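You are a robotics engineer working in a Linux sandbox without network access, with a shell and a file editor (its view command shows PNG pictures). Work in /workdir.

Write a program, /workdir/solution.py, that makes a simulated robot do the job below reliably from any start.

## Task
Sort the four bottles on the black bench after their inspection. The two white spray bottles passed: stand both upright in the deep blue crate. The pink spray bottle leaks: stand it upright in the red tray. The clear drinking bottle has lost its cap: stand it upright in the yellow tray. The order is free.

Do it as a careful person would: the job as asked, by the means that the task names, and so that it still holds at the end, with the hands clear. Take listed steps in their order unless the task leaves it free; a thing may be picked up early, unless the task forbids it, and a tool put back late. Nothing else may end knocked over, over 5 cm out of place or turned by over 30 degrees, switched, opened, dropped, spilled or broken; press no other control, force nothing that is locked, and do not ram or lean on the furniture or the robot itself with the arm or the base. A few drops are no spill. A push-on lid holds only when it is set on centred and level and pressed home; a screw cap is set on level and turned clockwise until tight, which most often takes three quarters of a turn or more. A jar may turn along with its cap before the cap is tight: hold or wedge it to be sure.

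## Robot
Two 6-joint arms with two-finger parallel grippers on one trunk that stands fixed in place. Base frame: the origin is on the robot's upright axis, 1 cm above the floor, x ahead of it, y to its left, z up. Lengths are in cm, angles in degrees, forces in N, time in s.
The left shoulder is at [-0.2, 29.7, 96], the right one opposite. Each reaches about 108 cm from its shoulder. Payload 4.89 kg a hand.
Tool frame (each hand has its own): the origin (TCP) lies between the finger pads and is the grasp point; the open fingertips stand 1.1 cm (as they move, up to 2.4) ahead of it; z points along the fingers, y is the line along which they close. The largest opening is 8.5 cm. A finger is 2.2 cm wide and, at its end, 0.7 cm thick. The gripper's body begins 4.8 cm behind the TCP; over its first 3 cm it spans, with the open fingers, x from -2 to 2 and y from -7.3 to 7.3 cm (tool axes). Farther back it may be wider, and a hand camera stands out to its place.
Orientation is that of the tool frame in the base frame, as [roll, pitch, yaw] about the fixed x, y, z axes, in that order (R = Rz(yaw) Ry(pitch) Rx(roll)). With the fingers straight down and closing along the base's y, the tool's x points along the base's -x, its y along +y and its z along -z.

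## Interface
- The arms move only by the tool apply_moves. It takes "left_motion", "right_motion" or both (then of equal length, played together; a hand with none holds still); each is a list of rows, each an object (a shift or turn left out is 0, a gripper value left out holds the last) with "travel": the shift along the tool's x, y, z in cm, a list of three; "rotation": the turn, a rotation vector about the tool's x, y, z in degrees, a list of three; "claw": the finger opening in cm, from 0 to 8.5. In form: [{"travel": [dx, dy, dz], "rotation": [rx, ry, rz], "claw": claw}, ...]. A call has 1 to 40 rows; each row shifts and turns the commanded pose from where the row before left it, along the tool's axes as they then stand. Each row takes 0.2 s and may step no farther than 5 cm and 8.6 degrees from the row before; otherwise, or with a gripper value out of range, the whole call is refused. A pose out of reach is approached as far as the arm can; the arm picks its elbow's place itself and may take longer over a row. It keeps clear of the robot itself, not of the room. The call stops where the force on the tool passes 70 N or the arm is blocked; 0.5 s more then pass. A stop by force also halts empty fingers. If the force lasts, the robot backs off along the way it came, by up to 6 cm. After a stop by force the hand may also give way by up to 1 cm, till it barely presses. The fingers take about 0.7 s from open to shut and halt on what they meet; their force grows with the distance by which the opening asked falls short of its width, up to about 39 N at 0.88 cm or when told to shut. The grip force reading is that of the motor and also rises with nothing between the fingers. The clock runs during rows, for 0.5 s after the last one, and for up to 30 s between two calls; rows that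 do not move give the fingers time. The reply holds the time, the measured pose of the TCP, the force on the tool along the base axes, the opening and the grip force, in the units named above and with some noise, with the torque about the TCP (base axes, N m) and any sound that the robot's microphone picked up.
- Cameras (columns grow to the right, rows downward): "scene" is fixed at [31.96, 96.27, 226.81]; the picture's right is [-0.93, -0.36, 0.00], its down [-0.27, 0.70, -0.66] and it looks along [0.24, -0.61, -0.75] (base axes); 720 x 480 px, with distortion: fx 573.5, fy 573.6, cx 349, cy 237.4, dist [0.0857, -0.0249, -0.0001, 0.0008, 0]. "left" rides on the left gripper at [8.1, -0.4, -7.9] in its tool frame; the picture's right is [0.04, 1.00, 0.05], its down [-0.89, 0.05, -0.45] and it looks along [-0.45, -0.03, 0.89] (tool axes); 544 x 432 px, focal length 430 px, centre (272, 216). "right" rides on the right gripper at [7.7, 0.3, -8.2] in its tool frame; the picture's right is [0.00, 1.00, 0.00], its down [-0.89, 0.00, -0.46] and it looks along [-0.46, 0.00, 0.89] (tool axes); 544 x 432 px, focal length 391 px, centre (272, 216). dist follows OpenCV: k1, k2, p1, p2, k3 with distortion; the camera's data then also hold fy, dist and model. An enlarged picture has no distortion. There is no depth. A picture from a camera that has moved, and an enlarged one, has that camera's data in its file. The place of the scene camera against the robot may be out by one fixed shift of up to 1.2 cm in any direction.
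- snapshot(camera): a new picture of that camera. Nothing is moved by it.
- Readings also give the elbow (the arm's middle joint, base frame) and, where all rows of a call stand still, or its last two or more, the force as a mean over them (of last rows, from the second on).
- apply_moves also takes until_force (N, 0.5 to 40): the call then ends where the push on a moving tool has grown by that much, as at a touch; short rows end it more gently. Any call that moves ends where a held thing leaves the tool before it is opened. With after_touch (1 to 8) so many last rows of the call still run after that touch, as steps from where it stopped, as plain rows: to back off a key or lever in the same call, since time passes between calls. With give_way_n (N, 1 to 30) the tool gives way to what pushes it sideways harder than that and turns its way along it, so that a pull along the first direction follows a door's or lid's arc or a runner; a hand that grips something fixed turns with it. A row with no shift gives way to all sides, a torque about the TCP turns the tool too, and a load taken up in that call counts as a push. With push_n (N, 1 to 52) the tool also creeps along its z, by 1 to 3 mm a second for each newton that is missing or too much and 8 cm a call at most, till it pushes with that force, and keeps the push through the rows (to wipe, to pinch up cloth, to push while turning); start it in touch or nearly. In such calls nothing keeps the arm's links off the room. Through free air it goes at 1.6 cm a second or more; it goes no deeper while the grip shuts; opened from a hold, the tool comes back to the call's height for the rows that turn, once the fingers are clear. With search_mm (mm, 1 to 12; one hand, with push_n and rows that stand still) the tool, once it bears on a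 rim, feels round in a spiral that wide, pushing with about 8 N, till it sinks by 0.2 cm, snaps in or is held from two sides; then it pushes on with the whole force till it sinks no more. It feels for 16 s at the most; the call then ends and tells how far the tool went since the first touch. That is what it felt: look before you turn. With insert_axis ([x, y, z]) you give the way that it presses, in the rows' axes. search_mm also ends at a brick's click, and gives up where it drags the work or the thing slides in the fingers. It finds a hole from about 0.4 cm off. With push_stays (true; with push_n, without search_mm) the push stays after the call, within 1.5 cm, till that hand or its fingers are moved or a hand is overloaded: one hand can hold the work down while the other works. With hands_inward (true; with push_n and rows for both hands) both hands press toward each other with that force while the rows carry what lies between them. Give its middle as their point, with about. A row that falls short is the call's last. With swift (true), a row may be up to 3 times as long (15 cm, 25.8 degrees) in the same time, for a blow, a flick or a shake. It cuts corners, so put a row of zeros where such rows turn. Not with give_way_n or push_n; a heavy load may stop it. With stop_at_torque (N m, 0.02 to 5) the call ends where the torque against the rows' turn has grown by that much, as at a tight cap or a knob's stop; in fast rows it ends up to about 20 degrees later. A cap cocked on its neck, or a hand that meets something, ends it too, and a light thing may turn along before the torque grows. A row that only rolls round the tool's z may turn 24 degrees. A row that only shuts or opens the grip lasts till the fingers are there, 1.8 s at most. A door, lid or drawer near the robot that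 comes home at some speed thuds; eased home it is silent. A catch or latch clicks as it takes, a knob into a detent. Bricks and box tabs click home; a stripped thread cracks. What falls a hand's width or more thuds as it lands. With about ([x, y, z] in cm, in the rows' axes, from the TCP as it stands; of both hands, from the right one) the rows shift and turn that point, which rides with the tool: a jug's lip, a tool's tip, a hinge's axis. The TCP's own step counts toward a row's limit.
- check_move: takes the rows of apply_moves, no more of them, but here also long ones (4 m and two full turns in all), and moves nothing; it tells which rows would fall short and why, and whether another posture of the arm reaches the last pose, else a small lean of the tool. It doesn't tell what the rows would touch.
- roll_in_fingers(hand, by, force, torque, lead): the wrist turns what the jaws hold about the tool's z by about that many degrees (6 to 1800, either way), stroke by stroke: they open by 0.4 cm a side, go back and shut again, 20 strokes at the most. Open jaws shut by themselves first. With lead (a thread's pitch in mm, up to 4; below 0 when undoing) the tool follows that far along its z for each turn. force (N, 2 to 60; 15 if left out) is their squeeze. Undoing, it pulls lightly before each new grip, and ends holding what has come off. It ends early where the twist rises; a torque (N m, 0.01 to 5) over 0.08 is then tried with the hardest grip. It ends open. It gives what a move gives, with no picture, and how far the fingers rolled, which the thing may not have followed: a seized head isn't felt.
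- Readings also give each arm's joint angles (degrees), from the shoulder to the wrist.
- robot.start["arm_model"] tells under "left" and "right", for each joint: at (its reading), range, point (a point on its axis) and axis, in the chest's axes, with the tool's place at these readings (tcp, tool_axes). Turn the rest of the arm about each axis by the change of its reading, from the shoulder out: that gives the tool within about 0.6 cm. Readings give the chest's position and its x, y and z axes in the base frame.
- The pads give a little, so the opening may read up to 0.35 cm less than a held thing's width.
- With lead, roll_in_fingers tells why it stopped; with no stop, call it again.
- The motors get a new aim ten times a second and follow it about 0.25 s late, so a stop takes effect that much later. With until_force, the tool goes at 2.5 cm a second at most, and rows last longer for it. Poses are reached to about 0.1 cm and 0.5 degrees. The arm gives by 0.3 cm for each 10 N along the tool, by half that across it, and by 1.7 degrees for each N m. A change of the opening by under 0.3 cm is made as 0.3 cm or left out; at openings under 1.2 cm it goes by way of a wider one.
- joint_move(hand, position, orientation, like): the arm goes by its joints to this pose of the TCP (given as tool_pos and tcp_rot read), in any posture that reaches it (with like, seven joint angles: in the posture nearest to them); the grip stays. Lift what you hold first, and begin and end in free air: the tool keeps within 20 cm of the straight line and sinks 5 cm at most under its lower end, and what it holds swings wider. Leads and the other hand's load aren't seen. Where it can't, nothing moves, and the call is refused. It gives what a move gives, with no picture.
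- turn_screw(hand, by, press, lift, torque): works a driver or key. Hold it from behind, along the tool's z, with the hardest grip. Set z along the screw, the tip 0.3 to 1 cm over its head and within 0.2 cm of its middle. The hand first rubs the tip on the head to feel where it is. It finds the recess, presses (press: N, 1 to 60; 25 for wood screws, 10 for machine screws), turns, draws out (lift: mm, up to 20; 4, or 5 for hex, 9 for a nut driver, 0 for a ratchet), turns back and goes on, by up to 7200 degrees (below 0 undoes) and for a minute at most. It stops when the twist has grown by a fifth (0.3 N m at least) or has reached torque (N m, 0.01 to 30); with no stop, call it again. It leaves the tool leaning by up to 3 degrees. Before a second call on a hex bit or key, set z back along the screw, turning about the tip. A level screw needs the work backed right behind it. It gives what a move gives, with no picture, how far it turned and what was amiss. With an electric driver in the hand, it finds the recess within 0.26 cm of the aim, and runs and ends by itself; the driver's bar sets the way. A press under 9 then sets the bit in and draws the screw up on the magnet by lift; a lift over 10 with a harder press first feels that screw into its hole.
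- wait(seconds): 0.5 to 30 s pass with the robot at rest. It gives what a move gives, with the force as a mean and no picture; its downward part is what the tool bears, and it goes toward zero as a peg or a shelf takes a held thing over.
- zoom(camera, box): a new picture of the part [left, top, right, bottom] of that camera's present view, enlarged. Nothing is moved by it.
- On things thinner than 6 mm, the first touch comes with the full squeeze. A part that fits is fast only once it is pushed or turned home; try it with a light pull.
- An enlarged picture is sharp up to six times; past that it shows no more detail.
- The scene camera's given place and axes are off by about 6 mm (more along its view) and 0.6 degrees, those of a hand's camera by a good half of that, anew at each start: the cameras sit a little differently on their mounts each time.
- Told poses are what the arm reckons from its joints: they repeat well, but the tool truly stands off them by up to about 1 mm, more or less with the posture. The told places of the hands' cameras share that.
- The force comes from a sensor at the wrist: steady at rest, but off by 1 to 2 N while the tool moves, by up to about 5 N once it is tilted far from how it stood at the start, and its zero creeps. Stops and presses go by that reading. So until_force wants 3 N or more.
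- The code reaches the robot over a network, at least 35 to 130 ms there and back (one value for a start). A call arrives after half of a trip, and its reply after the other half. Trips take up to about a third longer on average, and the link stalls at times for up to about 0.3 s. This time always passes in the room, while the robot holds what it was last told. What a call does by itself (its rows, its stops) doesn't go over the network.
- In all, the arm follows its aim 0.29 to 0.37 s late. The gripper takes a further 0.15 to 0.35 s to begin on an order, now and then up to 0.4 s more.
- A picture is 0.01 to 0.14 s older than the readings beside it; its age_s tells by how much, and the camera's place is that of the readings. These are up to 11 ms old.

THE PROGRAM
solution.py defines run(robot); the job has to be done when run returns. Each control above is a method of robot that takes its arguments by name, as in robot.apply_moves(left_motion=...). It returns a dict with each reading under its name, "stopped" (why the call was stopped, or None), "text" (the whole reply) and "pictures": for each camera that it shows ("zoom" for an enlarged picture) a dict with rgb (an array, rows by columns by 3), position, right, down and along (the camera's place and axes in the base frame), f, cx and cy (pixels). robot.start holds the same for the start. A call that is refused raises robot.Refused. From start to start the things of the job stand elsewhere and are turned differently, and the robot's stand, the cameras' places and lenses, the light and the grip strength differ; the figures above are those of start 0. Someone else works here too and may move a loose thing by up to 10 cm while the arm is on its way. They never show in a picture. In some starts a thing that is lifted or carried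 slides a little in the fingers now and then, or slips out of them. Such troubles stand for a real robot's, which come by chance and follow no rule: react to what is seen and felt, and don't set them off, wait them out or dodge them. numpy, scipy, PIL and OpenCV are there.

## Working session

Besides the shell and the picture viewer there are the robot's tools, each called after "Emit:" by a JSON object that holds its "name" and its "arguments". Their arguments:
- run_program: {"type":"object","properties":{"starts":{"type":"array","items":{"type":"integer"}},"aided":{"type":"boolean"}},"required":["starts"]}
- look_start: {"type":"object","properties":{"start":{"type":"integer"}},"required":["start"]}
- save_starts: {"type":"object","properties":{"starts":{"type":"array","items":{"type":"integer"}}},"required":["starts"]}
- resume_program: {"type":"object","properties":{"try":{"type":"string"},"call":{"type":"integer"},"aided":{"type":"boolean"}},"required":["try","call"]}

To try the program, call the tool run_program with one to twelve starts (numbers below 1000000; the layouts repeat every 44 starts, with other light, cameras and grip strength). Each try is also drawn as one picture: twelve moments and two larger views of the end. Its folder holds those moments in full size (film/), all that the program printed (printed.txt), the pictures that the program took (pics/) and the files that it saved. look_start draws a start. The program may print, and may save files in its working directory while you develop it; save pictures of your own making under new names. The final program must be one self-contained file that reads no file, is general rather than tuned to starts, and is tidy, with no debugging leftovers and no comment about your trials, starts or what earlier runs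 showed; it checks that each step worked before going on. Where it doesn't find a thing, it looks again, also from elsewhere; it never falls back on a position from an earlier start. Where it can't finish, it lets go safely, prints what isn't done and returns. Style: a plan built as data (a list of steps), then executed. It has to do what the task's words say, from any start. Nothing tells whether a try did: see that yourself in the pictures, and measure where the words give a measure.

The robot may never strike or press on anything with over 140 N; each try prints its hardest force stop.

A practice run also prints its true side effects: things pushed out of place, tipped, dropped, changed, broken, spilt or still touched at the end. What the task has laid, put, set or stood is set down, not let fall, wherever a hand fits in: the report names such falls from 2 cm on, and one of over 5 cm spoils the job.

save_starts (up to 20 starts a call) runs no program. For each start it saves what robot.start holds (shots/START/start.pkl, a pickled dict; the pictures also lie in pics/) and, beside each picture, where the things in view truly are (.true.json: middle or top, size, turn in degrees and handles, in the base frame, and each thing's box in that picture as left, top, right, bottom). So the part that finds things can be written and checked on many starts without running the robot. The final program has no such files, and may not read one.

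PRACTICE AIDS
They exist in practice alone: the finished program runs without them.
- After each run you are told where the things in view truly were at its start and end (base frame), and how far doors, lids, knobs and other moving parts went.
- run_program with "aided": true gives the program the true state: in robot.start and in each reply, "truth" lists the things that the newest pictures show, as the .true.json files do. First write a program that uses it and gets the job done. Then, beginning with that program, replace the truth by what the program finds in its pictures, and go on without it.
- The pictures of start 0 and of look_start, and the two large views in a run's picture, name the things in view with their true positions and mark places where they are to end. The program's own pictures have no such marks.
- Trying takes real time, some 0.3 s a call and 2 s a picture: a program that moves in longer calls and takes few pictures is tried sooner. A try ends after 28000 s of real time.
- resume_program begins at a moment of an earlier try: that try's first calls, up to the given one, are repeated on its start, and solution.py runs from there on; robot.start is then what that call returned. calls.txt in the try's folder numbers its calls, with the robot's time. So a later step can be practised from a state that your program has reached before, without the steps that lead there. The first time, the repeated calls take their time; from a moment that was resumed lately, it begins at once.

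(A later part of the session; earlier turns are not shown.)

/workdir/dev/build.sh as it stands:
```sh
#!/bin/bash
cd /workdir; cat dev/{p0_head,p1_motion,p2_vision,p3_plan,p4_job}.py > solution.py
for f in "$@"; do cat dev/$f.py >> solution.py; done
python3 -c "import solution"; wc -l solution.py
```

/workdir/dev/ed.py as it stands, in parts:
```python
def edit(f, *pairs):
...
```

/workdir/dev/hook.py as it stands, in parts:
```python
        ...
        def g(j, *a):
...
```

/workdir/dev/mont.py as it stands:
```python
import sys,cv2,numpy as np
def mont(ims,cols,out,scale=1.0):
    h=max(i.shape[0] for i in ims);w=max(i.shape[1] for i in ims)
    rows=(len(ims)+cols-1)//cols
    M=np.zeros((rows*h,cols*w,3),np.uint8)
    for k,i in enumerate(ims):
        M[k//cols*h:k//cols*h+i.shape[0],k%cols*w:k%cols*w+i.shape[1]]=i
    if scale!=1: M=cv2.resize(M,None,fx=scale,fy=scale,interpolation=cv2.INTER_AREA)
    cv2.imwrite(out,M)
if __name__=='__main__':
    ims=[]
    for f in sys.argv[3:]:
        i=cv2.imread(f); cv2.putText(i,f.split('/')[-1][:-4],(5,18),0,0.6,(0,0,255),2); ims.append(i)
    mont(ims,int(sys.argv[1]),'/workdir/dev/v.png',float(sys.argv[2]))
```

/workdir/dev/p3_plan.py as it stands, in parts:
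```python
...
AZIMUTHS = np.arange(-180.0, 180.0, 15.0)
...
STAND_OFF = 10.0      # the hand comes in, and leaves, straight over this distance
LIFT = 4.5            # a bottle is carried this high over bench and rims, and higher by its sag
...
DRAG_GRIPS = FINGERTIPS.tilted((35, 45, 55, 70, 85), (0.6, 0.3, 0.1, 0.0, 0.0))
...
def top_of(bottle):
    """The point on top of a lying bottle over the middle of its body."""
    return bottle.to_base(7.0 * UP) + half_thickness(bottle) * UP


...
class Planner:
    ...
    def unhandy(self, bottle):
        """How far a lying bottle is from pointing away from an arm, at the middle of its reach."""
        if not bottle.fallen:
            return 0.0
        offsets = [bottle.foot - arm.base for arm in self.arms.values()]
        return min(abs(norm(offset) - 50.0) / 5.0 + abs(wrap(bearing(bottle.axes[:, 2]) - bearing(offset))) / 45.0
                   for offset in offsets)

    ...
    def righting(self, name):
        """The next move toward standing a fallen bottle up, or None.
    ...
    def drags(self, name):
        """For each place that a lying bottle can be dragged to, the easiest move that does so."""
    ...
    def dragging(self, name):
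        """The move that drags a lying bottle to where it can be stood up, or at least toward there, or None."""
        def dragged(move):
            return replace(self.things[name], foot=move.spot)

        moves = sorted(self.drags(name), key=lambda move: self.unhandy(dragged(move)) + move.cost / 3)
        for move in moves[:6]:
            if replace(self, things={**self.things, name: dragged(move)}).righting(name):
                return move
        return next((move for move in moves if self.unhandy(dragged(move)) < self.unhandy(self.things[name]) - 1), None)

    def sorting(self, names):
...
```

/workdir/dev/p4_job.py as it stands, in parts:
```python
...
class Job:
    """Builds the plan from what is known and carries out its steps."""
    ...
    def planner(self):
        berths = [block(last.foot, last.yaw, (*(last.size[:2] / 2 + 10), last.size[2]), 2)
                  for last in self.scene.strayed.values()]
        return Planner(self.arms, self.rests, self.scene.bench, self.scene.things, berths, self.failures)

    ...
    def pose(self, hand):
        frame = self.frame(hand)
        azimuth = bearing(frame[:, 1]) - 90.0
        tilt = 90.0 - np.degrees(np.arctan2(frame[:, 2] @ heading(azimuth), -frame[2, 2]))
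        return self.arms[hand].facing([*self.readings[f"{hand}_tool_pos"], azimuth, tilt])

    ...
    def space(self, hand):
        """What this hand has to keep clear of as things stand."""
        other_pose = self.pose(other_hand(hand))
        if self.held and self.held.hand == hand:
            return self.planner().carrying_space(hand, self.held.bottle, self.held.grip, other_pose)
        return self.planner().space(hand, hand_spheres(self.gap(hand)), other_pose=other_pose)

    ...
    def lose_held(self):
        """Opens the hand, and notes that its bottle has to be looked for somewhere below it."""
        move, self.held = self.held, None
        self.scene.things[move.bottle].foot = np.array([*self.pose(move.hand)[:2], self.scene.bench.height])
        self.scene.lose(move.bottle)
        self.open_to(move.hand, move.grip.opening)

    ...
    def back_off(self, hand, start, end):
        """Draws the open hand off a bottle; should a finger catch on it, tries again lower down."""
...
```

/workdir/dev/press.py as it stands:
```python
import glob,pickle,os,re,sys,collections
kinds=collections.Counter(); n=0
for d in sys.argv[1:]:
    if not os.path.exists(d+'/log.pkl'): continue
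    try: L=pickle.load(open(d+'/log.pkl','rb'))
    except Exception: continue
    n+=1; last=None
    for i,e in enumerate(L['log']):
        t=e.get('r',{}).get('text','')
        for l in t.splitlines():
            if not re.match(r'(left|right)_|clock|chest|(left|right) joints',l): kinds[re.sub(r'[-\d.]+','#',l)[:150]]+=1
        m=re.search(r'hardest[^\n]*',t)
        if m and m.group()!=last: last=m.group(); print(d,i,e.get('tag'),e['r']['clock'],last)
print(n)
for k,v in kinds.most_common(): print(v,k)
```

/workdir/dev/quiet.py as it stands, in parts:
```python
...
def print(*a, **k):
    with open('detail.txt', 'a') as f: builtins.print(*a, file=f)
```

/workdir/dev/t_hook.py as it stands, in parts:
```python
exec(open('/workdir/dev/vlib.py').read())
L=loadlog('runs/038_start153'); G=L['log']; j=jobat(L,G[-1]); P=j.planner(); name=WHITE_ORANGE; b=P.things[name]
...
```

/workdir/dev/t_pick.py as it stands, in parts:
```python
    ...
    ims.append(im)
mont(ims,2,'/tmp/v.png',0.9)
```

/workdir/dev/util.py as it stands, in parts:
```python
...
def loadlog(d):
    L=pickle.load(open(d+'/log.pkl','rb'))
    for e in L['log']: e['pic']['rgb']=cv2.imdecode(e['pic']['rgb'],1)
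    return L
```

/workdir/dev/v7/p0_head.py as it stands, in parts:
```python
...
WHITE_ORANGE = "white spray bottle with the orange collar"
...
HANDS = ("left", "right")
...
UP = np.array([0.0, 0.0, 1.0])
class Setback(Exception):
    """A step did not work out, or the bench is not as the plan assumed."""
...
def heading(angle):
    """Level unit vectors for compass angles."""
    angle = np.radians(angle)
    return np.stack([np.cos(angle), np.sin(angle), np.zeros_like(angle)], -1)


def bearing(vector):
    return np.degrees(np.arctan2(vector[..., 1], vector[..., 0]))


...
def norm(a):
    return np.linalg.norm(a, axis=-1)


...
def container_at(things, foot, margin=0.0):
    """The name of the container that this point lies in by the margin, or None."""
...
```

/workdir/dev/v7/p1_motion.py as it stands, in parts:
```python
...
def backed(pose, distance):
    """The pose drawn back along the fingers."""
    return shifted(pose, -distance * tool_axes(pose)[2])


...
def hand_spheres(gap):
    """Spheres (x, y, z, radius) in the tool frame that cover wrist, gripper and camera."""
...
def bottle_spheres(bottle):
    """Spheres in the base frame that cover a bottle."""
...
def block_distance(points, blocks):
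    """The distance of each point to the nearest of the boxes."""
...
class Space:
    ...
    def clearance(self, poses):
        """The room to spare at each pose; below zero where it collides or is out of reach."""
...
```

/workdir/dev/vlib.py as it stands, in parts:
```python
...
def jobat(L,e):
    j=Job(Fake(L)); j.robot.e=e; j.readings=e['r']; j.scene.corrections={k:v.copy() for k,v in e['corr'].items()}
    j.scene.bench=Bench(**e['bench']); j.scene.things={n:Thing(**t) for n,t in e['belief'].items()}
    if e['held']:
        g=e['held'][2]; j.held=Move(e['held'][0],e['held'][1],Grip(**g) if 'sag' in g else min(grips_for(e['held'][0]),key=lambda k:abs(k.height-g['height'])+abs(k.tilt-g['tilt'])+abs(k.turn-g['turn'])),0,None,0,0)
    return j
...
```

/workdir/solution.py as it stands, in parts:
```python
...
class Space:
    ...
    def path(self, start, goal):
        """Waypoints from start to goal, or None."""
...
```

```bash
cd /workdir; cat > dev/t_drag.py <<'E'
exec(open('/workdir/dev/vlib.py').read())
L=loadlog('runs/045_start97'); G=L['log']; name=WHITE_ORANGE
for e in (G[48],G[-1]):
    j=jobat(L,e); P=j.planner(); b=P.things[name]
    print(b.foot,'unhandy',P.unhandy(b)); s=bottle_spheres(b); B=P.space('left',s,name,bench_top=False).blocks
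    print(block_distance(s[:,:3],B)-s[:,3])
    print([(round(float(norm(m.spot-b.foot))),round(float(bearing(m.spot-b.foot))),m.hand[0],round(float(m.cost),1),round(float(P.unhandy(replace(b,foot=m.spot))),1)) for m in P.drags(name)])
    for a in (-120,-105,-90,-75):
        sh=22*heading(a); parts=np.linspace(0,1,12)[:,None,None]
        way=top_of(b)+np.vstack([parts*sh,parts[[0,-1]]*sh+LIFT*UP])
        print(a,(block_distance(s[:,:3]+parts*sh,B)-s[:,3]).min(1).round(1),max(P.space(h,hand_spheres(3),name).clearance(g.pose(way,AZIMUTHS)).min(0).max() for h,g in product(HANDS,DRAG_GRIPS)).round(1))
E
python3 dev/t_drag.py
```

```text
[ 80.98   5.25 100.89] unhandy 7.727010098649923
[ 7.16  7.    5.5   7.63 11.11 10.13  5.93  5.75  2.24 -1.1   1.51]
[(4, -180, 'r', 4.8, 7.0), (4, -165, 'r', 4.8, 7.2), (4, -150, 'r', 5.3, 7.2), (4, -135, 'r', 5.7, 7.3), (4, 135, 'r', 5.9, 7.0), (7, -135, 'r', 6.2, 6.7), (7, -120, 'r', 7.1, 6.8), (14, -105, 'r', 13.4, 6.0), (22, -105, 'r', 15.4, 4.9)]
-120 [-1.1 -0.1  1.   2.   1.6  0.3 -1.1 -1.3 -0.   1.3  2.5  4. ] 0.7
-105 [-1.1 -0.5  0.   0.6  1.2  1.7  1.9  2.1  3.   4.   4.6  5.2] 0.5
-90 [-1.1 -1.  -1.  -0.9 -0.9 -0.8 -0.8 -0.7 -0.7 -0.6 -0.6 -0.5] -1.0
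-75 [-1.1 -1.6 -2.  -2.  -2.  -2.  -2.  -2.  -2.2 -2.3 -2.3 -2.3] -1.0
[ 76.06   0.14 100.84] unhandy 6.648187447367641
[ 1.21  4.69  8.67  1.67  5.14  9.12 11.24 10.77  7.3   3.97  6.23]
[(4, -75, 'r', 2.6, 6.4), (4, -60, 'r', 2.6, 6.6), (4, -45, 'r', 2.6, 6.8), (4, 45, 'r', 2.7, 7.4), (4, 60, 'r', 2.7, 7.4), (4, 75, 'r', 2.7, 7.2), (4, 90, 'r', 2.7, 7.0), (4, 105, 'r', 2.7, 6.8), (7, -75, 'r', 2.6, 6.2), (7, 75, 'r', 2.7, 7.0)]
-120 [ 1.2 -0.2 -1.6 -2.9 -2.  -0.7  0.6  2.   3.1  4.5  6.   6.4] 2.9
-105 [ 1.2  0.3 -0.7 -1.5 -0.7  1.   2.7  4.2  5.9  7.7  6.1  4.2] 3.1
-90 [1.2 0.7 0.3 0.  0.8 2.3 4.  4.3 4.3 4.4 4.4 3.4] 1.4
-75 [ 1.2  1.3  1.3  1.6  2.1  1.6  1.1  0.6  0.2 -0.3 -0.8 -1.3] 1.9
```

```bash
cd /workdir; python3 - <<'E'
exec(open('/workdir/dev/ed.py').read())
edit('p3_plan.py',
'''        return next((move for move in moves if self.unhandy(dragged(move)) < self.unhandy(self.things[name]) - 1), None)
''','''        gains = [self.unhandy(self.things[name]) - self.unhandy(dragged(move)) for move in moves]
        return next((move for least in (1.5, 0.2) for move, gain in zip(moves, gains) if gain > least), None)
''')
E
cat > dev/t_chain.py <<'E'
exec(open('/workdir/dev/vlib.py').read())
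def chain_from(P,name):
    out=[]
    for _ in range(7):
        if P.righting(name): return out+['OK']
        m=P.dragging(name)
        if not m: break
        b=P.things[name]; out.append((round(float(norm(m.spot-b.foot))),round(float(bearing(m.spot-b.foot)))))
        P=replace(P,things={**P.things,name:replace(b,foot=m.spot)},failures=P.failures+[m])
    return out+['stuck']
G=(L:=loadlog('runs/045_start97'))['log']
for e in (G[48],G[-1]): print(chain_from(jobat(L,e).planner(),WHITE_ORANGE))
G=(L:=loadlog('runs/028_start9'))['log']; print(chain_from(jobat(L,G[55]).planner(),WHITE_ORANGE))
G=(L:=loadlog('runs/041_start150'))['log']; print(chain_from(jobat(L,G[57]).planner(),WHITE_ORANGE))
E
python3 dev/t_chain.py; tail -2 runs/028_start9/printed.txt
cat > dev/fell.py <<'E'


# ---- practice-only: let a bottle go just above its container's floor
_sd = Job.set_down; _once = set()
def _fall(j, move):
    c = container_at(j.scene.things, move.spot)
    if c is None or c in _once: return _sd(j, move)
    _once.add(c); _sd(j, move); p = j.pose(move.hand); name = move.bottle
    j.dropped.add(name); j.lose_held(); j.back_off(move.hand, p, backed(p, STAND_OFF))
    raise Setback('TEST fell into its place')
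Job.set_down = _fall
E
dev/build.sh hook
```

```text
[(22, -105), 'OK']
[(7, -75), (22, -150), 'OK']
[(4, 120), 'OK']
[(14, 165), 'OK']
Setback in step 'carry': TEST topple
All four bottles stand where they belong.
1960 solution.py
```

Emit:
{"name": "resume_program", "arguments": {"try": "025_start97", "call": 56}}

```text
start 97: the program ran to its end; ended at 671 s after 285 calls; force stops 0; side effects: none; picture: runs/046_start97/film.png
truly, at the start (base frame, cm): spray bottle middle [47.0, -26.7, 111.7], turned 137.0 degrees; parts tray middle [64.5, 5.6, 101.0], turned 104.0 degrees; spray bottle middle [80.3, 8.3, 111.7], turned 125.0 degrees; grey tote middle [76.9, 35.7, 107.4], turned -4.0 degrees; spray bottle middle [53.3, -19.4, 111.7], turned -161.0 degrees; water bottle middle [97.1, -2.3, 108.9], turned -113.0 degrees; parts tray middle [72.3, -40.3, 101.0], turned 90.0 degrees; spray bottle trigger middle [49.7, -29.2, 120.7], turned to -0.0 degrees (shut 0.0, open 20.0); third spray bottle trigger middle [56.7, -18.2, 120.7], turned to -0.0 degrees (shut 0.0, open 20.0)
truly, at the end (base frame, cm): spray bottle middle [64.3, 5.8, 112.1], turned -86.0 degrees; parts tray middle [64.5, 5.6, 101.0], turned 104.0 degrees; spray bottle middle [63.1, 30.3, 112.1], turned 0.0 degrees; grey tote middle [76.9, 36.3, 107.4], turned -3.0 degrees; spray bottle middle [76.2, 29.8, 112.1], turned -149.0 degrees; water bottle middle [72.1, -40.4, 109.3], turned -116.0 degrees; parts tray middle [72.3, -40.3, 101.0], turned 90.0 degrees; second spray bottle trigger middle [59.4, 30.3, 121.1], turned to -0.0 degrees (shut 0.0, open 20.0)
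truly, parts that move: spray bottle trigger turns from 0 (shut) to 20 (open) degrees: -0 at the start, -0 to -0 on the way, -0 at the end; third spray bottle trigger turns from 0 (shut) to 20 (open) degrees: -0 at the start, -0 to -0 on the way, -0 at the end; second spray bottle trigger turns from 0 (shut) to 20 (open) degrees: -0 at the start, -0 to -0 on the way, -0 at the end
All four bottles stand where they belong.
```

```bash
cd /workdir; python3 dev/press.py runs/046_start97 | cut -c1-100; dev/build.sh fell hook
```

```text
1
10 stopped in row # (left hand): the force on the tool changed by as much as was asked; the commande
6 stopped in row # (right hand): the force on the tool changed by as much as was asked; the commande
1971 solution.py
```

Emit:
{"name": "run_program", "arguments": {"starts": [78]}}

```text
start 78: the program ran to its end; ended at 480 s after 213 calls; force stops 0; side effects: none; picture: runs/047_start78/film.png
truly, at the start (base frame, cm): spray bottle middle [65.5, -46.6, 111.3], turned 37.0 degrees; parts tray middle [78.0, -22.4, 100.5], turned 31.0 degrees; spray bottle middle [74.6, -6.9, 111.3], turned 76.0 degrees; grey tote middle [66.7, 37.2, 106.5], turned -1.0 degrees; spray bottle middle [56.4, -4.0, 111.3], turned -133.0 degrees; water bottle middle [91.9, 10.1, 108.4], turned -27.0 degrees; parts tray middle [48.5, 10.9, 100.5], turned -7.0 degrees; third spray bottle trigger middle [58.9, -1.4, 120.3], turned to -0.0 degrees (shut 0.0, open 20.0)
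truly, at the end (base frame, cm): spray bottle middle [77.9, -22.4, 111.7], turned 60.0 degrees; parts tray middle [78.0, -22.4, 100.5], turned 31.0 degrees; spray bottle middle [58.9, 30.2, 111.7], turned 13.0 degrees; grey tote middle [66.7, 37.2, 106.5], turned -1.0 degrees; spray bottle middle [73.9, 37.3, 111.7], turned -122.0 degrees; water bottle middle [50.9, 10.9, 108.8], turned -14.0 degrees; parts tray middle [48.5, 10.9, 100.5], turned -7.0 degrees; second spray bottle trigger middle [55.3, 29.3, 120.7], turned to -0.0 degrees (shut 0.0, open 20.0)
truly, parts that move: third spray bottle trigger turns from 0 (shut) to 20 (open) degrees: -0 at the start, -0 to -0 on the way, -0 at the end; spray bottle trigger turns from 0 (shut) to 20 (open) degrees: -0 at the start, -0 to -0 on the way, -0 at the end; second spray bottle trigger turns from 0 (shut) to 20 (open) degrees: -0 at the start, -0 to -0 on the way, -0 at the end
Setback in step 'set_down': TEST fell into its place
Setback in step 'set_down': TEST fell into its place
Setback in step 'set_down': TEST fell into its place
All four bottles stand where they belong.
```

```bash
cd /workdir; grep -E "^(w-|pink|clear|survey)" runs/047_start78/detail.txt | cut -c1-80; dev/build.sh topple hook
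```

```text
survey () 68.5 cpu 6.4 missing [] []
w-tl left h19.1 turn90 tilt37 az -43>-30 [74. 37. 98.] cost 9.1 lean 0.0
w-tl left h19.1 turn90 tilt37 az -29>-30 [74. 37. 98.] cost 7.3 lean 0.0
w-or left h19.1 turn90 tilt30 az -14>-75 [59. 30. 98.] cost 5.2 lean 0.0
clear right h19.8 turn0 tilt36 az 30>45 [51. 11. 98.] cost 14.9 lean 0.0
clear right h19.8 turn0 tilt55 az 45>45 [51. 11. 98.] cost 14.9 lean 0.0
pink right h19.1 turn90 tilt30 az -52>-30 [ 78. -22.  98.] cost 5.5 lean 0.0
pink right h19.1 turn90 tilt23 az -27>-30 [ 78. -22.  98.] cost 4.4 lean 0.0
1986 solution.py
```

Emit:
{"name": "run_program", "arguments": {"starts": [9]}}

```text
start 9: the program ran to its end; ended at 429 s after 193 calls; force stops 0; side effects: none; picture: runs/048_start9/film.png
truly, at the start (base frame, cm): spray bottle middle [47.0, -26.7, 111.7], turned 137.0 degrees; parts tray middle [64.5, 5.6, 101.0], turned 104.0 degrees; spray bottle middle [80.3, 8.3, 111.7], turned 125.0 degrees; grey tote middle [76.9, 35.7, 107.4], turned -4.0 degrees; spray bottle middle [53.3, -19.4, 111.7], turned -161.0 degrees; water bottle middle [97.1, -2.3, 108.9], turned -113.0 degrees; parts tray middle [72.3, -40.3, 101.0], turned 90.0 degrees; spray bottle trigger middle [49.7, -29.2, 120.7], turned to -0.0 degrees (shut 0.0, open 20.0); third spray bottle trigger middle [56.7, -18.2, 120.7], turned to -0.0 degrees (shut 0.0, open 20.0)
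truly, at the end (base frame, cm): spray bottle middle [64.3, 5.8, 112.1], turned -106.0 degrees; parts tray middle [64.5, 5.6, 101.0], turned 104.0 degrees; spray bottle middle [83.3, 28.3, 112.1], turned -152.0 degrees; grey tote middle [76.9, 35.7, 107.4], turned -4.0 degrees; spray bottle middle [68.9, 29.8, 112.1], turned -168.0 degrees; water bottle middle [72.3, -40.3, 109.3], turned -98.0 degrees; parts tray middle [72.3, -40.3, 101.0], turned 90.0 degrees
truly, parts that move: spray bottle trigger turns from 0 (shut) to 20 (open) degrees: -0 at the start, -0 to -0 on the way, -0 at the end; third spray bottle trigger turns from 0 (shut) to 20 (open) degrees: -0 at the start, -0 to -0 on the way, -0 at the end; second spray bottle trigger turns from 0 (shut) to 20 (open) degrees: -0 at the start, -0 to -0 on the way, -0 at the end
Setback in step 'carry': TEST topple
All four bottles stand where they belong.
```

```bash
cd /workdir; dev/build.sh; awk 'length>120' solution.py | wc -l; grep -n -i -E "open\(|pickle|truth|debug|todo|trial|earlier|TEST|practice|start [0-9]" solution.py; python3 - <<'E'
import ast,re
s=open('/workdir/solution.py').read(); t=ast.parse(s)
names={n.name for n in ast.walk(t) if isinstance(n,(ast.FunctionDef,ast.ClassDef))}|{x.id for n in t.body if isinstance(n,ast.Assign) for y in n.targets for x in ast.walk(y) if isinstance(x,ast.Name)}
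print('unused:',[n for n in names if len(re.findall(r'\b'+n+r'\b',s))<2])
E
mkdir -p dev/v8; cp dev/p[0-4]_*.py solution.py dev/v8/; md5sum solution.py
```

```text
1908 solution.py
0
unused: []
57f18b6cd7cb33bb545a8d4bbe3591f1  solution.py
```

Emit:
{"name": "run_program", "arguments": {"starts": [148,151,154,157,160,163,166,169,175,178,181,184]}}

```text
start 148: the program ran to its end; ended at 347 s after 163 calls; force stops 0; side effects: none; picture: runs/049_start148/film.png
truly, at the start (base frame, cm): spray bottle middle [64.9, -46.0, 111.3], turned -140.0 degrees; parts tray middle [92.4, -38.9, 100.5], turned 51.0 degrees; spray bottle middle [45.7, -20.4, 111.3], turned -111.0 degrees; grey tote middle [83.2, 52.1, 107.4], turned 117.0 degrees; spray bottle middle [62.6, -13.4, 111.3], turned -64.0 degrees; water bottle middle [90.4, 5.9, 108.4], turned 28.0 degrees; parts tray middle [67.3, 8.7, 100.5], turned -121.0 degrees; second spray bottle trigger middle [47.0, -16.9, 120.3], turned to -0.0 degrees (shut 0.0, open 20.0); third spray bottle trigger middle [61.0, -10.1, 120.3], turned to -0.0 degrees (shut 0.0, open 20.0)
truly, at the end (base frame, cm): spray bottle middle [92.5, -38.9, 111.7], turned -106.0 degrees; parts tray middle [92.4, -38.9, 100.5], turned 51.0 degrees; spray bottle middle [87.8, 43.3, 111.7], turned -141.0 degrees; grey tote middle [83.2, 52.1, 107.4], turned 117.0 degrees; spray bottle middle [84.2, 60.6, 111.7], turned -90.0 degrees; water bottle middle [66.0, 7.3, 108.8], turned -2.0 degrees; parts tray middle [67.3, 8.7, 100.5], turned -121.0 degrees
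truly, parts that move: second spray bottle trigger turns from 0 (shut) to 20 (open) degrees: -0 at the start, -0 to -0 on the way, -0 at the end; third spray bottle trigger turns from 0 (shut) to 20 (open) degrees: -0 at the start, -0 to -0 on the way, -0 at the end; spray bottle trigger turns from 0 (shut) to 20 (open) degrees: -0 at the start, -0 to -0 on the way, -0 at the end
All four bottles stand where they belong.

start 151: the program ran to its end; ended at 427 s after 205 calls; force stops 0; side effects: none; picture: runs/049_start151/film.png
truly, at the start (base frame, cm): spray bottle middle [44.7, -29.0, 110.6], turned -72.0 degrees; parts tray middle [77.7, -41.5, 99.9], turned -25.0 degrees; spray bottle middle [77.5, -5.2, 110.6], turned 33.0 degrees; grey tote middle [68.1, 39.7, 106.0], turned -10.0 degrees; spray bottle middle [73.2, 13.9, 110.6], turned -13.0 degrees; water bottle middle [88.0, 12.9, 107.8], turned 137.0 degrees; parts tray middle [53.1, 14.0, 99.9], turned 8.0 degrees; spray bottle trigger middle [43.6, -25.5, 119.7], turned to -0.0 degrees (shut 0.0, open 20.0); third spray bottle trigger middle [69.6, 14.7, 119.7], turned to -0.0 degrees (shut 0.0, open 20.0)
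truly, at the end (base frame, cm): spray bottle middle [77.3, -41.2, 111.0], turned -16.0 degrees; parts tray middle [77.7, -41.5, 99.9], turned -25.0 degrees; spray bottle middle [78.7, 30.1, 111.0], turned 27.0 degrees; grey tote middle [68.1, 39.7, 106.0], turned -10.0 degrees; spray bottle middle [68.4, 40.1, 111.0], turned -137.0 degrees; water bottle middle [55.1, 14.2, 108.2], turned 137.0 degrees; parts tray middle [53.1, 14.0, 99.9], turned 8.0 degrees
truly, parts that move: spray bottle trigger turns from 0 (shut) to 20 (open) degrees: -0 at the start, -0 to -0 on the way, -0 at the end; third spray bottle trigger turns from 0 (shut) to 20 (open) degrees: -0 at the start, -0 to -0 on the way, -0 at the end; second spray bottle trigger turns from 0 (shut) to 20 (open) degrees: -0 at the start, -0 to -0 on the way, -0 at the end
All four bottles stand where they belong.

start 154: the program ran to its end; ended at 339 s after 156 calls; force stops 0; side effects: none; picture: runs/049_start154/film.png
truly, at the start (base frame, cm): spray bottle middle [45.8, 1.2, 111.9], turned -173.0 degrees; parts tray middle [93.2, -20.6, 101.1], turned -13.0 degrees; spray bottle middle [72.2, -3.4, 111.9], turned 124.0 degrees; grey tote middle [81.6, 43.7, 106.8], turned 176.0 degrees; spray bottle middle [49.8, -11.2, 111.9], turned -123.0 degrees; water bottle middle [97.6, 2.4, 109.0], turned 16.0 degrees; parts tray middle [51.4, 15.5, 101.1], turned 3.0 degrees; third spray bottle trigger middle [51.8, -8.1, 120.9], turned to -0.0 degrees (shut 0.0, open 20.0); spray bottle trigger middle [49.4, 1.6, 120.9], turned to -0.0 degrees (shut 0.0, open 20.0); second spray bottle trigger middle [74.3, -6.5, 120.9], turned to -0.0 degrees (shut 0.0, open 20.0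)
truly, at the end (base frame, cm): spray bottle middle [93.2, -20.8, 112.3], turned 152.0 degrees; parts tray middle [93.2, -20.6, 101.1], turned -13.0 degrees; spray bottle middle [81.1, 43.6, 112.3], turned 62.0 degrees; grey tote middle [81.6, 43.7, 106.8], turned 176.0 degrees; spray bottle middle [93.0, 43.3, 112.3], turned -123.0 degrees; water bottle middle [52.9, 15.7, 109.4], turned 1.0 degrees; parts tray middle [51.4, 15.5, 101.1], turned 3.0 degrees
truly, parts that move: third spray bottle trigger turns from 0 (shut) to 20 (open) degrees: -0 at the start, -0 to -0 on the way, -0 at the end; spray bottle trigger turns from 0 (shut) to 20 (open) degrees: -0 at the start, -0 to -0 on the way, -0 at the end; second spray bottle trigger turns from 0 (shut) to 20 (open) degrees: -0 at the start, -0 to -0 on the way, -0 at the end
All four bottles stand where they belong.

start 157: the program ran to its end; ended at 396 s after 188 calls; force stops 0; side effects: none; picture: runs/049_start157/film.png
truly, at the start (base frame, cm): spray bottle middle [62.6, -13.8, 110.8], turned -174.0 degrees; parts tray middle [78.6, -52.2, 100.0], turned -9.0 degrees; spray bottle middle [63.5, -2.0, 110.8], turned 18.0 degrees; grey tote middle [88.2, 28.4, 106.5], turned -3.0 degrees; spray bottle middle [55.0, -38.9, 110.8], turned -110.0 degrees; water bottle middle [92.5, -1.6, 107.9], turned -11.0 degrees; parts tray middle [54.4, 15.1, 100.0], turned -2.0 degrees; second spray bottle trigger middle [60.0, -3.1, 119.8], turned to -0.0 degrees (shut 0.0, open 20.0); third spray bottle trigger middle [56.2, -35.4, 119.8], turned to -0.0 degrees (shut 0.0, open 20.0); spray bottle trigger middle [66.2, -13.4, 119.8], turned to -0.0 degrees (shut 0.0, open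 20.0); tool holder middle [40.4, -37.6, 104.9], turned -48.0 degrees
truly, at the end (base frame, cm): spray bottle middle [78.8, -52.3, 111.2], turned 133.0 degrees; parts tray middle [78.6, -52.2, 100.0], turned -9.0 degrees; spray bottle middle [93.8, 33.4, 111.2], turned 93.0 degrees; grey tote middle [88.2, 28.4, 106.5], turned -3.0 degrees; spray bottle middle [87.8, 22.8, 111.2], turned -141.0 degrees; water bottle middle [56.4, 15.0, 108.3], turned -15.0 degrees; parts tray middle [54.4, 15.1, 100.0], turned -2.0 degrees; tool holder middle [38.9, -64.6, 105.5], turned -109.0 degrees
truly, parts that move: second spray bottle trigger turns from 0 (shut) to 20 (open) degrees: -0 at the start, -0 to -0 on the way, -0 at the end; third spray bottle trigger turns from 0 (shut) to 20 (open) degrees: -0 at the start, -0 to -0 on the way, -0 at the end; spray bottle trigger turns from 0 (shut) to 20 (open) degrees: -0 at the start, -0 to -0 on the way, -0 at the end
Setback in step 'carry': the clear drinking bottle slipped out of the fingers
All four bottles stand where they belong.

start 160: the program ran to its end; ended at 375 s after 178 calls; force stops 0; side effects: none; picture: runs/049_start160/film.png
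truly, at the start (base frame, cm): spray bottle middle [89.3, -19.4, 111.8], turned 19.0 degrees; parts tray middle [89.8, -37.9, 101.1], turned -9.0 degrees; spray bottle middle [66.0, -1.4, 111.8], turned 31.0 degrees; grey tote middle [80.8, 41.5, 107.3], turned 93.0 degrees; spray bottle middle [69.7, -11.9, 111.8], turned 139.0 degrees; water bottle middle [87.7, 8.0, 109.0], turned 129.0 degrees; parts tray middle [50.4, 35.2, 101.1], turned 7.0 degrees; second spray bottle trigger middle [62.9, -3.3, 120.9], turned to -0.0 degrees (shut 0.0, open 20.0); third spray bottle trigger middle [72.5, -14.3, 120.9], turned to -0.0 degrees (shut 0.0, open 20.0)
truly, at the end (base frame, cm): spray bottle middle [90.0, -38.1, 112.2], turned 151.0 degrees; parts tray middle [89.8, -37.9, 101.1], turned -9.0 degrees; spray bottle middle [80.8, 35.3, 112.2], turned 30.0 degrees; grey tote middle [80.8, 41.5, 107.3], turned 93.0 degrees; spray bottle middle [86.0, 51.3, 112.2], turned 122.0 degrees; water bottle middle [52.6, 35.6, 109.4], turned 161.0 degrees; parts tray middle [50.4, 35.2, 101.1], turned 7.0 degrees
truly, parts that move: second spray bottle trigger turns from 0 (shut) to 20 (open) degrees: -0 at the start, -0 to -0 on the way, -0 at the end; third spray bottle trigger turns from 0 (shut) to 20 (open) degrees: -0 at the start, -0 to -0 on the way, -0 at the end; spray bottle trigger turns from 0 (shut) to 20 (open) degrees: -0 at the start, -0 to -0 on the way, -0 at the end
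All four bottles stand where they belong.

start 163: the program ran to its end; ended at 353 s after 160 calls; force stops 0; side effects: none; picture: runs/049_start163/film.png
truly, at the start (base frame, cm): spray bottle middle [64.1, -30.4, 111.3], turned 169.0 degrees; parts tray middle [75.4, -54.2, 100.5], turned -125.0 degrees; spray bottle middle [49.5, -46.1, 111.3], turned -77.0 degrees; grey tote middle [86.3, 22.5, 107.4], turned 5.0 degrees; spray bottle middle [46.8, -32.3, 111.3], turned -160.0 degrees; water bottle middle [75.2, -9.6, 108.4], turned -50.0 degrees; parts tray middle [51.5, -5.7, 100.5], turned -24.0 degrees; third spray bottle trigger middle [50.3, -31.1, 120.3], turned to -0.0 degrees (shut 0.0, open 20.0); second spray bottle trigger middle [48.7, -42.5, 120.3], turned to -0.0 degrees (shut 0.0, open 20.0); spray bottle trigger middle [67.7, -31.1, 120.3], turned to -0.0 degrees (shut 0.0, open 20.0)
truly, at the end (base frame, cm): spray bottle middle [75.1, -54.5, 111.7], turned 44.0 degrees; parts tray middle [75.4, -54.2, 100.5], turned -125.0 degrees; spray bottle middle [85.5, 29.7, 111.7], turned 96.0 degrees; grey tote middle [86.3, 22.5, 107.4], turned 5.0 degrees; spray bottle middle [79.3, 14.6, 111.7], turned -151.0 degrees; water bottle middle [49.7, -4.9, 108.8], turned -50.0 degrees; parts tray middle [51.5, -5.7, 100.5], turned -24.0 degrees; tool holder middle [42.1, -62.6, 105.4], turned -106.0 degrees
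truly, parts that move: third spray bottle trigger turns from 0 (shut) to 20 (open) degrees: -0 at the start, -0 to -0 on the way, -0 at the end; second spray bottle trigger turns from 0 (shut) to 20 (open) degrees: -0 at the start, -0 to -0 on the way, -0 at the end; spray bottle trigger turns from 0 (shut) to 20 (open) degrees: -0 at the start, -0 to -0 on the way, -0 at the end
All four bottles stand where they belong.

start 166: the program ran to its end; ended at 375 s after 179 calls; force stops 0; side effects: none; picture: runs/049_start166/film.png
truly, at the start (base frame, cm): spray bottle middle [65.5, -46.6, 111.3], turned 37.0 degrees; parts tray middle [78.0, -22.4, 100.5], turned 31.0 degrees; spray bottle middle [74.6, -6.9, 111.3], turned 76.0 degrees; grey tote middle [66.7, 37.2, 106.5], turned -1.0 degrees; spray bottle middle [56.4, -4.0, 111.3], turned -133.0 degrees; water bottle middle [91.9, 10.1, 108.4], turned -27.0 degrees; parts tray middle [48.5, 10.9, 100.5], turned -7.0 degrees; third spray bottle trigger middle [58.9, -1.4, 120.3], turned to -0.0 degrees (shut 0.0, open 20.0); second spray bottle trigger middle [73.7, -10.5, 120.3], turned to -0.0 degrees (shut 0.0, open 20.0)
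truly, at the end (base frame, cm): spray bottle middle [79.1, -20.0, 111.7], turned 53.0 degrees; parts tray middle [78.0, -22.4, 100.5], turned 31.0 degrees; spray bottle middle [59.1, 30.5, 111.7], turned 17.0 degrees; grey tote middle [66.7, 37.2, 106.5], turned -1.0 degrees; spray bottle middle [72.5, 37.6, 111.7], turned -109.0 degrees; water bottle middle [50.3, 10.4, 108.8], turned -9.0 degrees; parts tray middle [48.5, 10.9, 100.5], turned -7.0 degrees; second spray bottle trigger middle [55.6, 29.5, 120.7], turned to -0.0 degrees (shut 0.0, open 20.0)
truly, parts that move: third spray bottle trigger turns from 0 (shut) to 20 (open) degrees: -0 at the start, -0 to -0 on the way, -0 at the end; second spray bottle trigger turns from 0 (shut) to 20 (open) degrees: -0 at the start, -0 to -0 on the way, -0 at the end; spray bottle trigger turns from 0 (shut) to 20 (open) degrees: -0 at the start, -0 to -0 on the way, -0 at the end
Setback in step 'carry': the clear drinking bottle slipped out of the fingers
Setback in step 'confirm': the pink spray bottle is not where it should be
All four bottles stand where they belong.

start 169: the program ran to its end; ended at 377 s after 177 calls; force stops 0; side effects: none; picture: runs/049_start169/film.png
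truly, at the start (base frame, cm): spray bottle middle [52.7, -22.4, 111.6], turned 44.0 degrees; parts tray middle [54.8, 1.0, 100.8], turned 31.0 degrees; spray bottle middle [82.0, -15.5, 111.6], turned -17.0 degrees; grey tote middle [73.2, 32.2, 107.1], turned 1.0 degrees; spray bottle middle [62.9, -41.7, 111.6], turned 160.0 degrees; water bottle middle [68.8, -22.1, 108.7], turned 117.0 degrees; parts tray middle [94.6, -42.3, 100.8], turned 35.0 degrees; spray bottle trigger middle [50.1, -25.0, 120.6], turned to -0.0 degrees (shut 0.0, open 20.0); third spray bottle trigger middle [66.3, -42.9, 120.6], turned to -0.0 degrees (shut 0.0, open 20.0)
truly, at the end (base frame, cm): spray bottle middle [54.5, 0.9, 112.0], turned 30.0 degrees; parts tray middle [54.8, 1.0, 100.8], turned 31.0 degrees; spray bottle middle [73.3, 32.5, 112.0], turned -118.0 degrees; grey tote middle [73.2, 32.2, 107.1], turned 1.0 degrees; spray bottle middle [80.0, 25.9, 112.0], turned -149.0 degrees; water bottle middle [94.6, -42.3, 109.1], turned 87.0 degrees; parts tray middle [94.6, -42.3, 100.8], turned 35.0 degrees
truly, parts that move: spray bottle trigger turns from 0 (shut) to 20 (open) degrees: -0 at the start, -0 to -0 on the way, -0 at the end; third spray bottle trigger turns from 0 (shut) to 20 (open) degrees: -0 at the start, -0 to -0 on the way, -0 at the end; second spray bottle trigger turns from 0 (shut) to 20 (open) degrees: -0 at the start, -0 to -0 on the way, -0 at the end
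All four bottles stand where they belong.

start 175: the program ran to its end; ended at 313 s after 146 calls; force stops 0; side effects: none; picture: runs/049_start175/film.png
truly, at the start (base frame, cm): spray bottle middle [49.7, -25.5, 112.1], turned -90.0 degrees; parts tray middle [59.8, 15.6, 101.3], turned 171.0 degrees; spray bottle middle [48.8, -1.6, 112.1], turned 106.0 degrees; grey tote middle [82.8, 47.8, 108.2], turned -1.0 degrees; spray bottle middle [63.9, -12.7, 112.1], turned -127.0 degrees; water bottle middle [79.1, 2.4, 109.2], turned -7.0 degrees; parts tray middle [90.3, -13.0, 101.3], turned 3.0 degrees; second spray bottle trigger middle [49.8, -5.2, 121.1], turned to -0.0 degrees (shut 0.0, open 20.0); spray bottle trigger middle [49.7, -21.8, 121.1], turned to -0.0 degrees (shut 0.0, open 20.0); third spray bottle trigger middle [66.2, -9.8, 121.1], turned to -0.0 degrees (shut 0.0, open 20.0)
truly, at the end (base frame, cm): spray bottle middle [59.7, 16.8, 112.5], turned -10.0 degrees; parts tray middle [59.8, 15.6, 101.3], turned 171.0 degrees; spray bottle middle [75.6, 55.4, 112.5], turned 168.0 degrees; grey tote middle [82.8, 47.8, 108.2], turned -1.0 degrees; spray bottle middle [82.2, 40.5, 112.5], turned -126.0 degrees; water bottle middle [91.8, -13.0, 109.6], turned -24.0 degrees; parts tray middle [90.3, -13.0, 101.3], turned 3.0 degrees
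truly, parts that move: second spray bottle trigger turns from 0 (shut) to 20 (open) degrees: -0 at the start, -0 to -0 on the way, -0 at the end; spray bottle trigger turns from 0 (shut) to 20 (open) degrees: -0 at the start, -0 to -0 on the way, -0 at the end; third spray bottle trigger turns from 0 (shut) to 20 (open) degrees: -0 at the start, -0 to -0 on the way, -0 at the end
All four bottles stand where they belong.

start 178: the program ran to its end; ended at 391 s after 177 calls; force stops 0; side effects: none; picture: runs/049_start178/film.png
truly, at the start (base frame, cm): spray bottle middle [73.1, -29.4, 111.9], turned -104.0 degrees; parts tray middle [76.3, -48.5, 101.1], turned 166.0 degrees; spray bottle middle [62.4, -30.6, 111.9], turned 99.0 degrees; grey tote middle [85.8, 22.0, 106.9], turned 4.0 degrees; spray bottle middle [91.8, -7.9, 111.9], turned 32.0 degrees; water bottle middle [102.9, -21.9, 109.0], turned -146.0 degrees; parts tray middle [50.8, -2.1, 101.1], turned -51.0 degrees
truly, at the end (base frame, cm): spray bottle middle [74.2, -47.7, 112.3], turned -61.0 degrees; parts tray middle [76.3, -48.5, 101.1], turned 166.0 degrees; spray bottle middle [91.4, 22.3, 112.3], turned 75.0 degrees; grey tote middle [85.8, 22.0, 106.9], turned 4.0 degrees; spray bottle middle [79.4, 15.6, 112.3], turned 28.0 degrees; water bottle middle [49.4, -0.6, 109.4], turned -86.0 degrees; parts tray middle [50.8, -2.1, 101.1], turned -51.0 degrees
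truly, parts that move: spray bottle trigger turns from 0 (shut) to 20 (open) degrees: -0 at the start, -0 to -0 on the way, -0 at the end; second spray bottle trigger turns from 0 (shut) to 20 (open) degrees: -0 at the start, -0 to -0 on the way, -0 at the end; third spray bottle trigger turns from 0 (shut) to 20 (open) degrees: -0 at the start, -0 to -0 on the way, -0 at the end
All four bottles stand where they belong.

start 181: the program ran to its end; ended at 319 s after 144 calls; force stops 0; side effects: none; picture: runs/049_start181/film.png
truly, at the start (base frame, cm): spray bottle middle [76.3, -3.4, 111.2], turned -122.0 degrees; parts tray middle [89.7, -33.8, 100.5], turned 82.0 degrees; spray bottle middle [64.3, -12.6, 111.2], turned 94.0 degrees; grey tote middle [75.0, 38.2, 107.2], turned 11.0 degrees; spray bottle middle [53.5, -19.1, 111.2], turned 57.0 degrees; water bottle middle [95.1, 6.7, 108.4], turned 105.0 degrees; parts tray middle [61.3, 9.9, 100.5], turned -4.0 degrees; third spray bottle trigger middle [51.5, -22.2, 120.2], turned to -0.0 degrees (shut 0.0, open 20.0); second spray bottle trigger middle [64.6, -16.2, 120.2], turned to -0.0 degrees (shut 0.0, open 20.0)
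truly, at the end (base frame, cm): spray bottle middle [89.9, -33.4, 111.6], turned -92.0 degrees; parts tray middle [89.7, -33.8, 100.5], turned 82.0 degrees; spray bottle middle [75.9, 32.7, 111.6], turned 61.0 degrees; grey tote middle [75.0, 38.2, 107.2], turned 11.0 degrees; spray bottle middle [83.1, 43.8, 111.6], turned 150.0 degrees; water bottle middle [59.4, 10.2, 108.8], turned 120.0 degrees; parts tray middle [61.3, 9.9, 100.5], turned -4.0 degrees
truly, parts that move: third spray bottle trigger turns from 0 (shut) to 20 (open) degrees: -0 at the start, -0 to -0 on the way, -0 at the end; second spray bottle trigger turns from 0 (shut) to 20 (open) degrees: -0 at the start, -0 to -0 on the way, -0 at the end; spray bottle trigger turns from 0 (shut) to 20 (open) degrees: -0 at the start, -0 to -0 on the way, -0 at the end
All four bottles stand where they belong.

start 184: the program ran to its end; ended at 385 s after 177 calls; force stops 0; side effects: none; picture: runs/049_start184/film.png
truly, at the start (base frame, cm): spray bottle middle [63.9, -46.9, 112.1], turned 151.0 degrees; parts tray middle [89.8, -50.7, 101.3], turned -46.0 degrees; spray bottle middle [49.4, -37.5, 112.1], turned 128.0 degrees; grey tote middle [74.0, 33.1, 107.3], turned 10.0 degrees; spray bottle middle [73.3, -0.8, 112.1], turned -18.0 degrees; water bottle middle [64.8, -15.1, 109.2], turned 130.0 degrees; parts tray middle [55.8, 1.1, 101.3], turned -8.0 degrees; second spray bottle trigger middle [51.7, -40.4, 121.1], turned to -0.0 degrees (shut 0.0, open 20.0); third spray bottle trigger middle [69.8, 0.3, 121.1], turned to -0.0 degrees (shut 0.0, open 20.0)
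truly, at the end (base frame, cm): spray bottle middle [90.0, -50.6, 112.5], turned 124.0 degrees; parts tray middle [89.8, -50.7, 101.3], turned -46.0 degrees; spray bottle middle [81.3, 27.7, 112.5], turned 29.0 degrees; grey tote middle [74.0, 33.1, 107.3], turned 10.0 degrees; spray bottle middle [68.7, 26.0, 112.5], turned -152.0 degrees; water bottle middle [54.1, 1.5, 109.6], turned 126.0 degrees; parts tray middle [55.8, 1.1, 101.3], turned -8.0 degrees
truly, parts that move: second spray bottle trigger turns from 0 (shut) to 20 (open) degrees: -0 at the start, -0 to -0 on the way, -0 at the end; third spray bottle trigger turns from 0 (shut) to 20 (open) degrees: -0 at the start, -0 to -0 on the way, -0 at the end; spray bottle trigger turns from 0 (shut) to 20 (open) degrees: -0 at the start, -0 to -0 on the way, -0 at the end
All four bottles stand where they belong.
```

```bash
cd /workdir; md5sum solution.py runs/049_start184/solution.py; python3 - <<'E'
import sys; sys.path.insert(0,'dev')
from util import *
import glob
ims=[]
for d in sorted(glob.glob('runs/049_start*')):
    im=cv2.resize(cv2.imread(sorted(glob.glob(d+'/film/11_*'))[0]),(540,360),interpolation=cv2.INTER_AREA); cv2.putText(im,d[-3:],(5,22),0,.8,(255,255,0),2); ims.append(im)
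mont(ims,3,'/tmp/v.png',1.0)
E
```

```text
57f18b6cd7cb33bb545a8d4bbe3591f1  solution.py
57f18b6cd7cb33bb545a8d4bbe3591f1  runs/049_start184/solution.py
```

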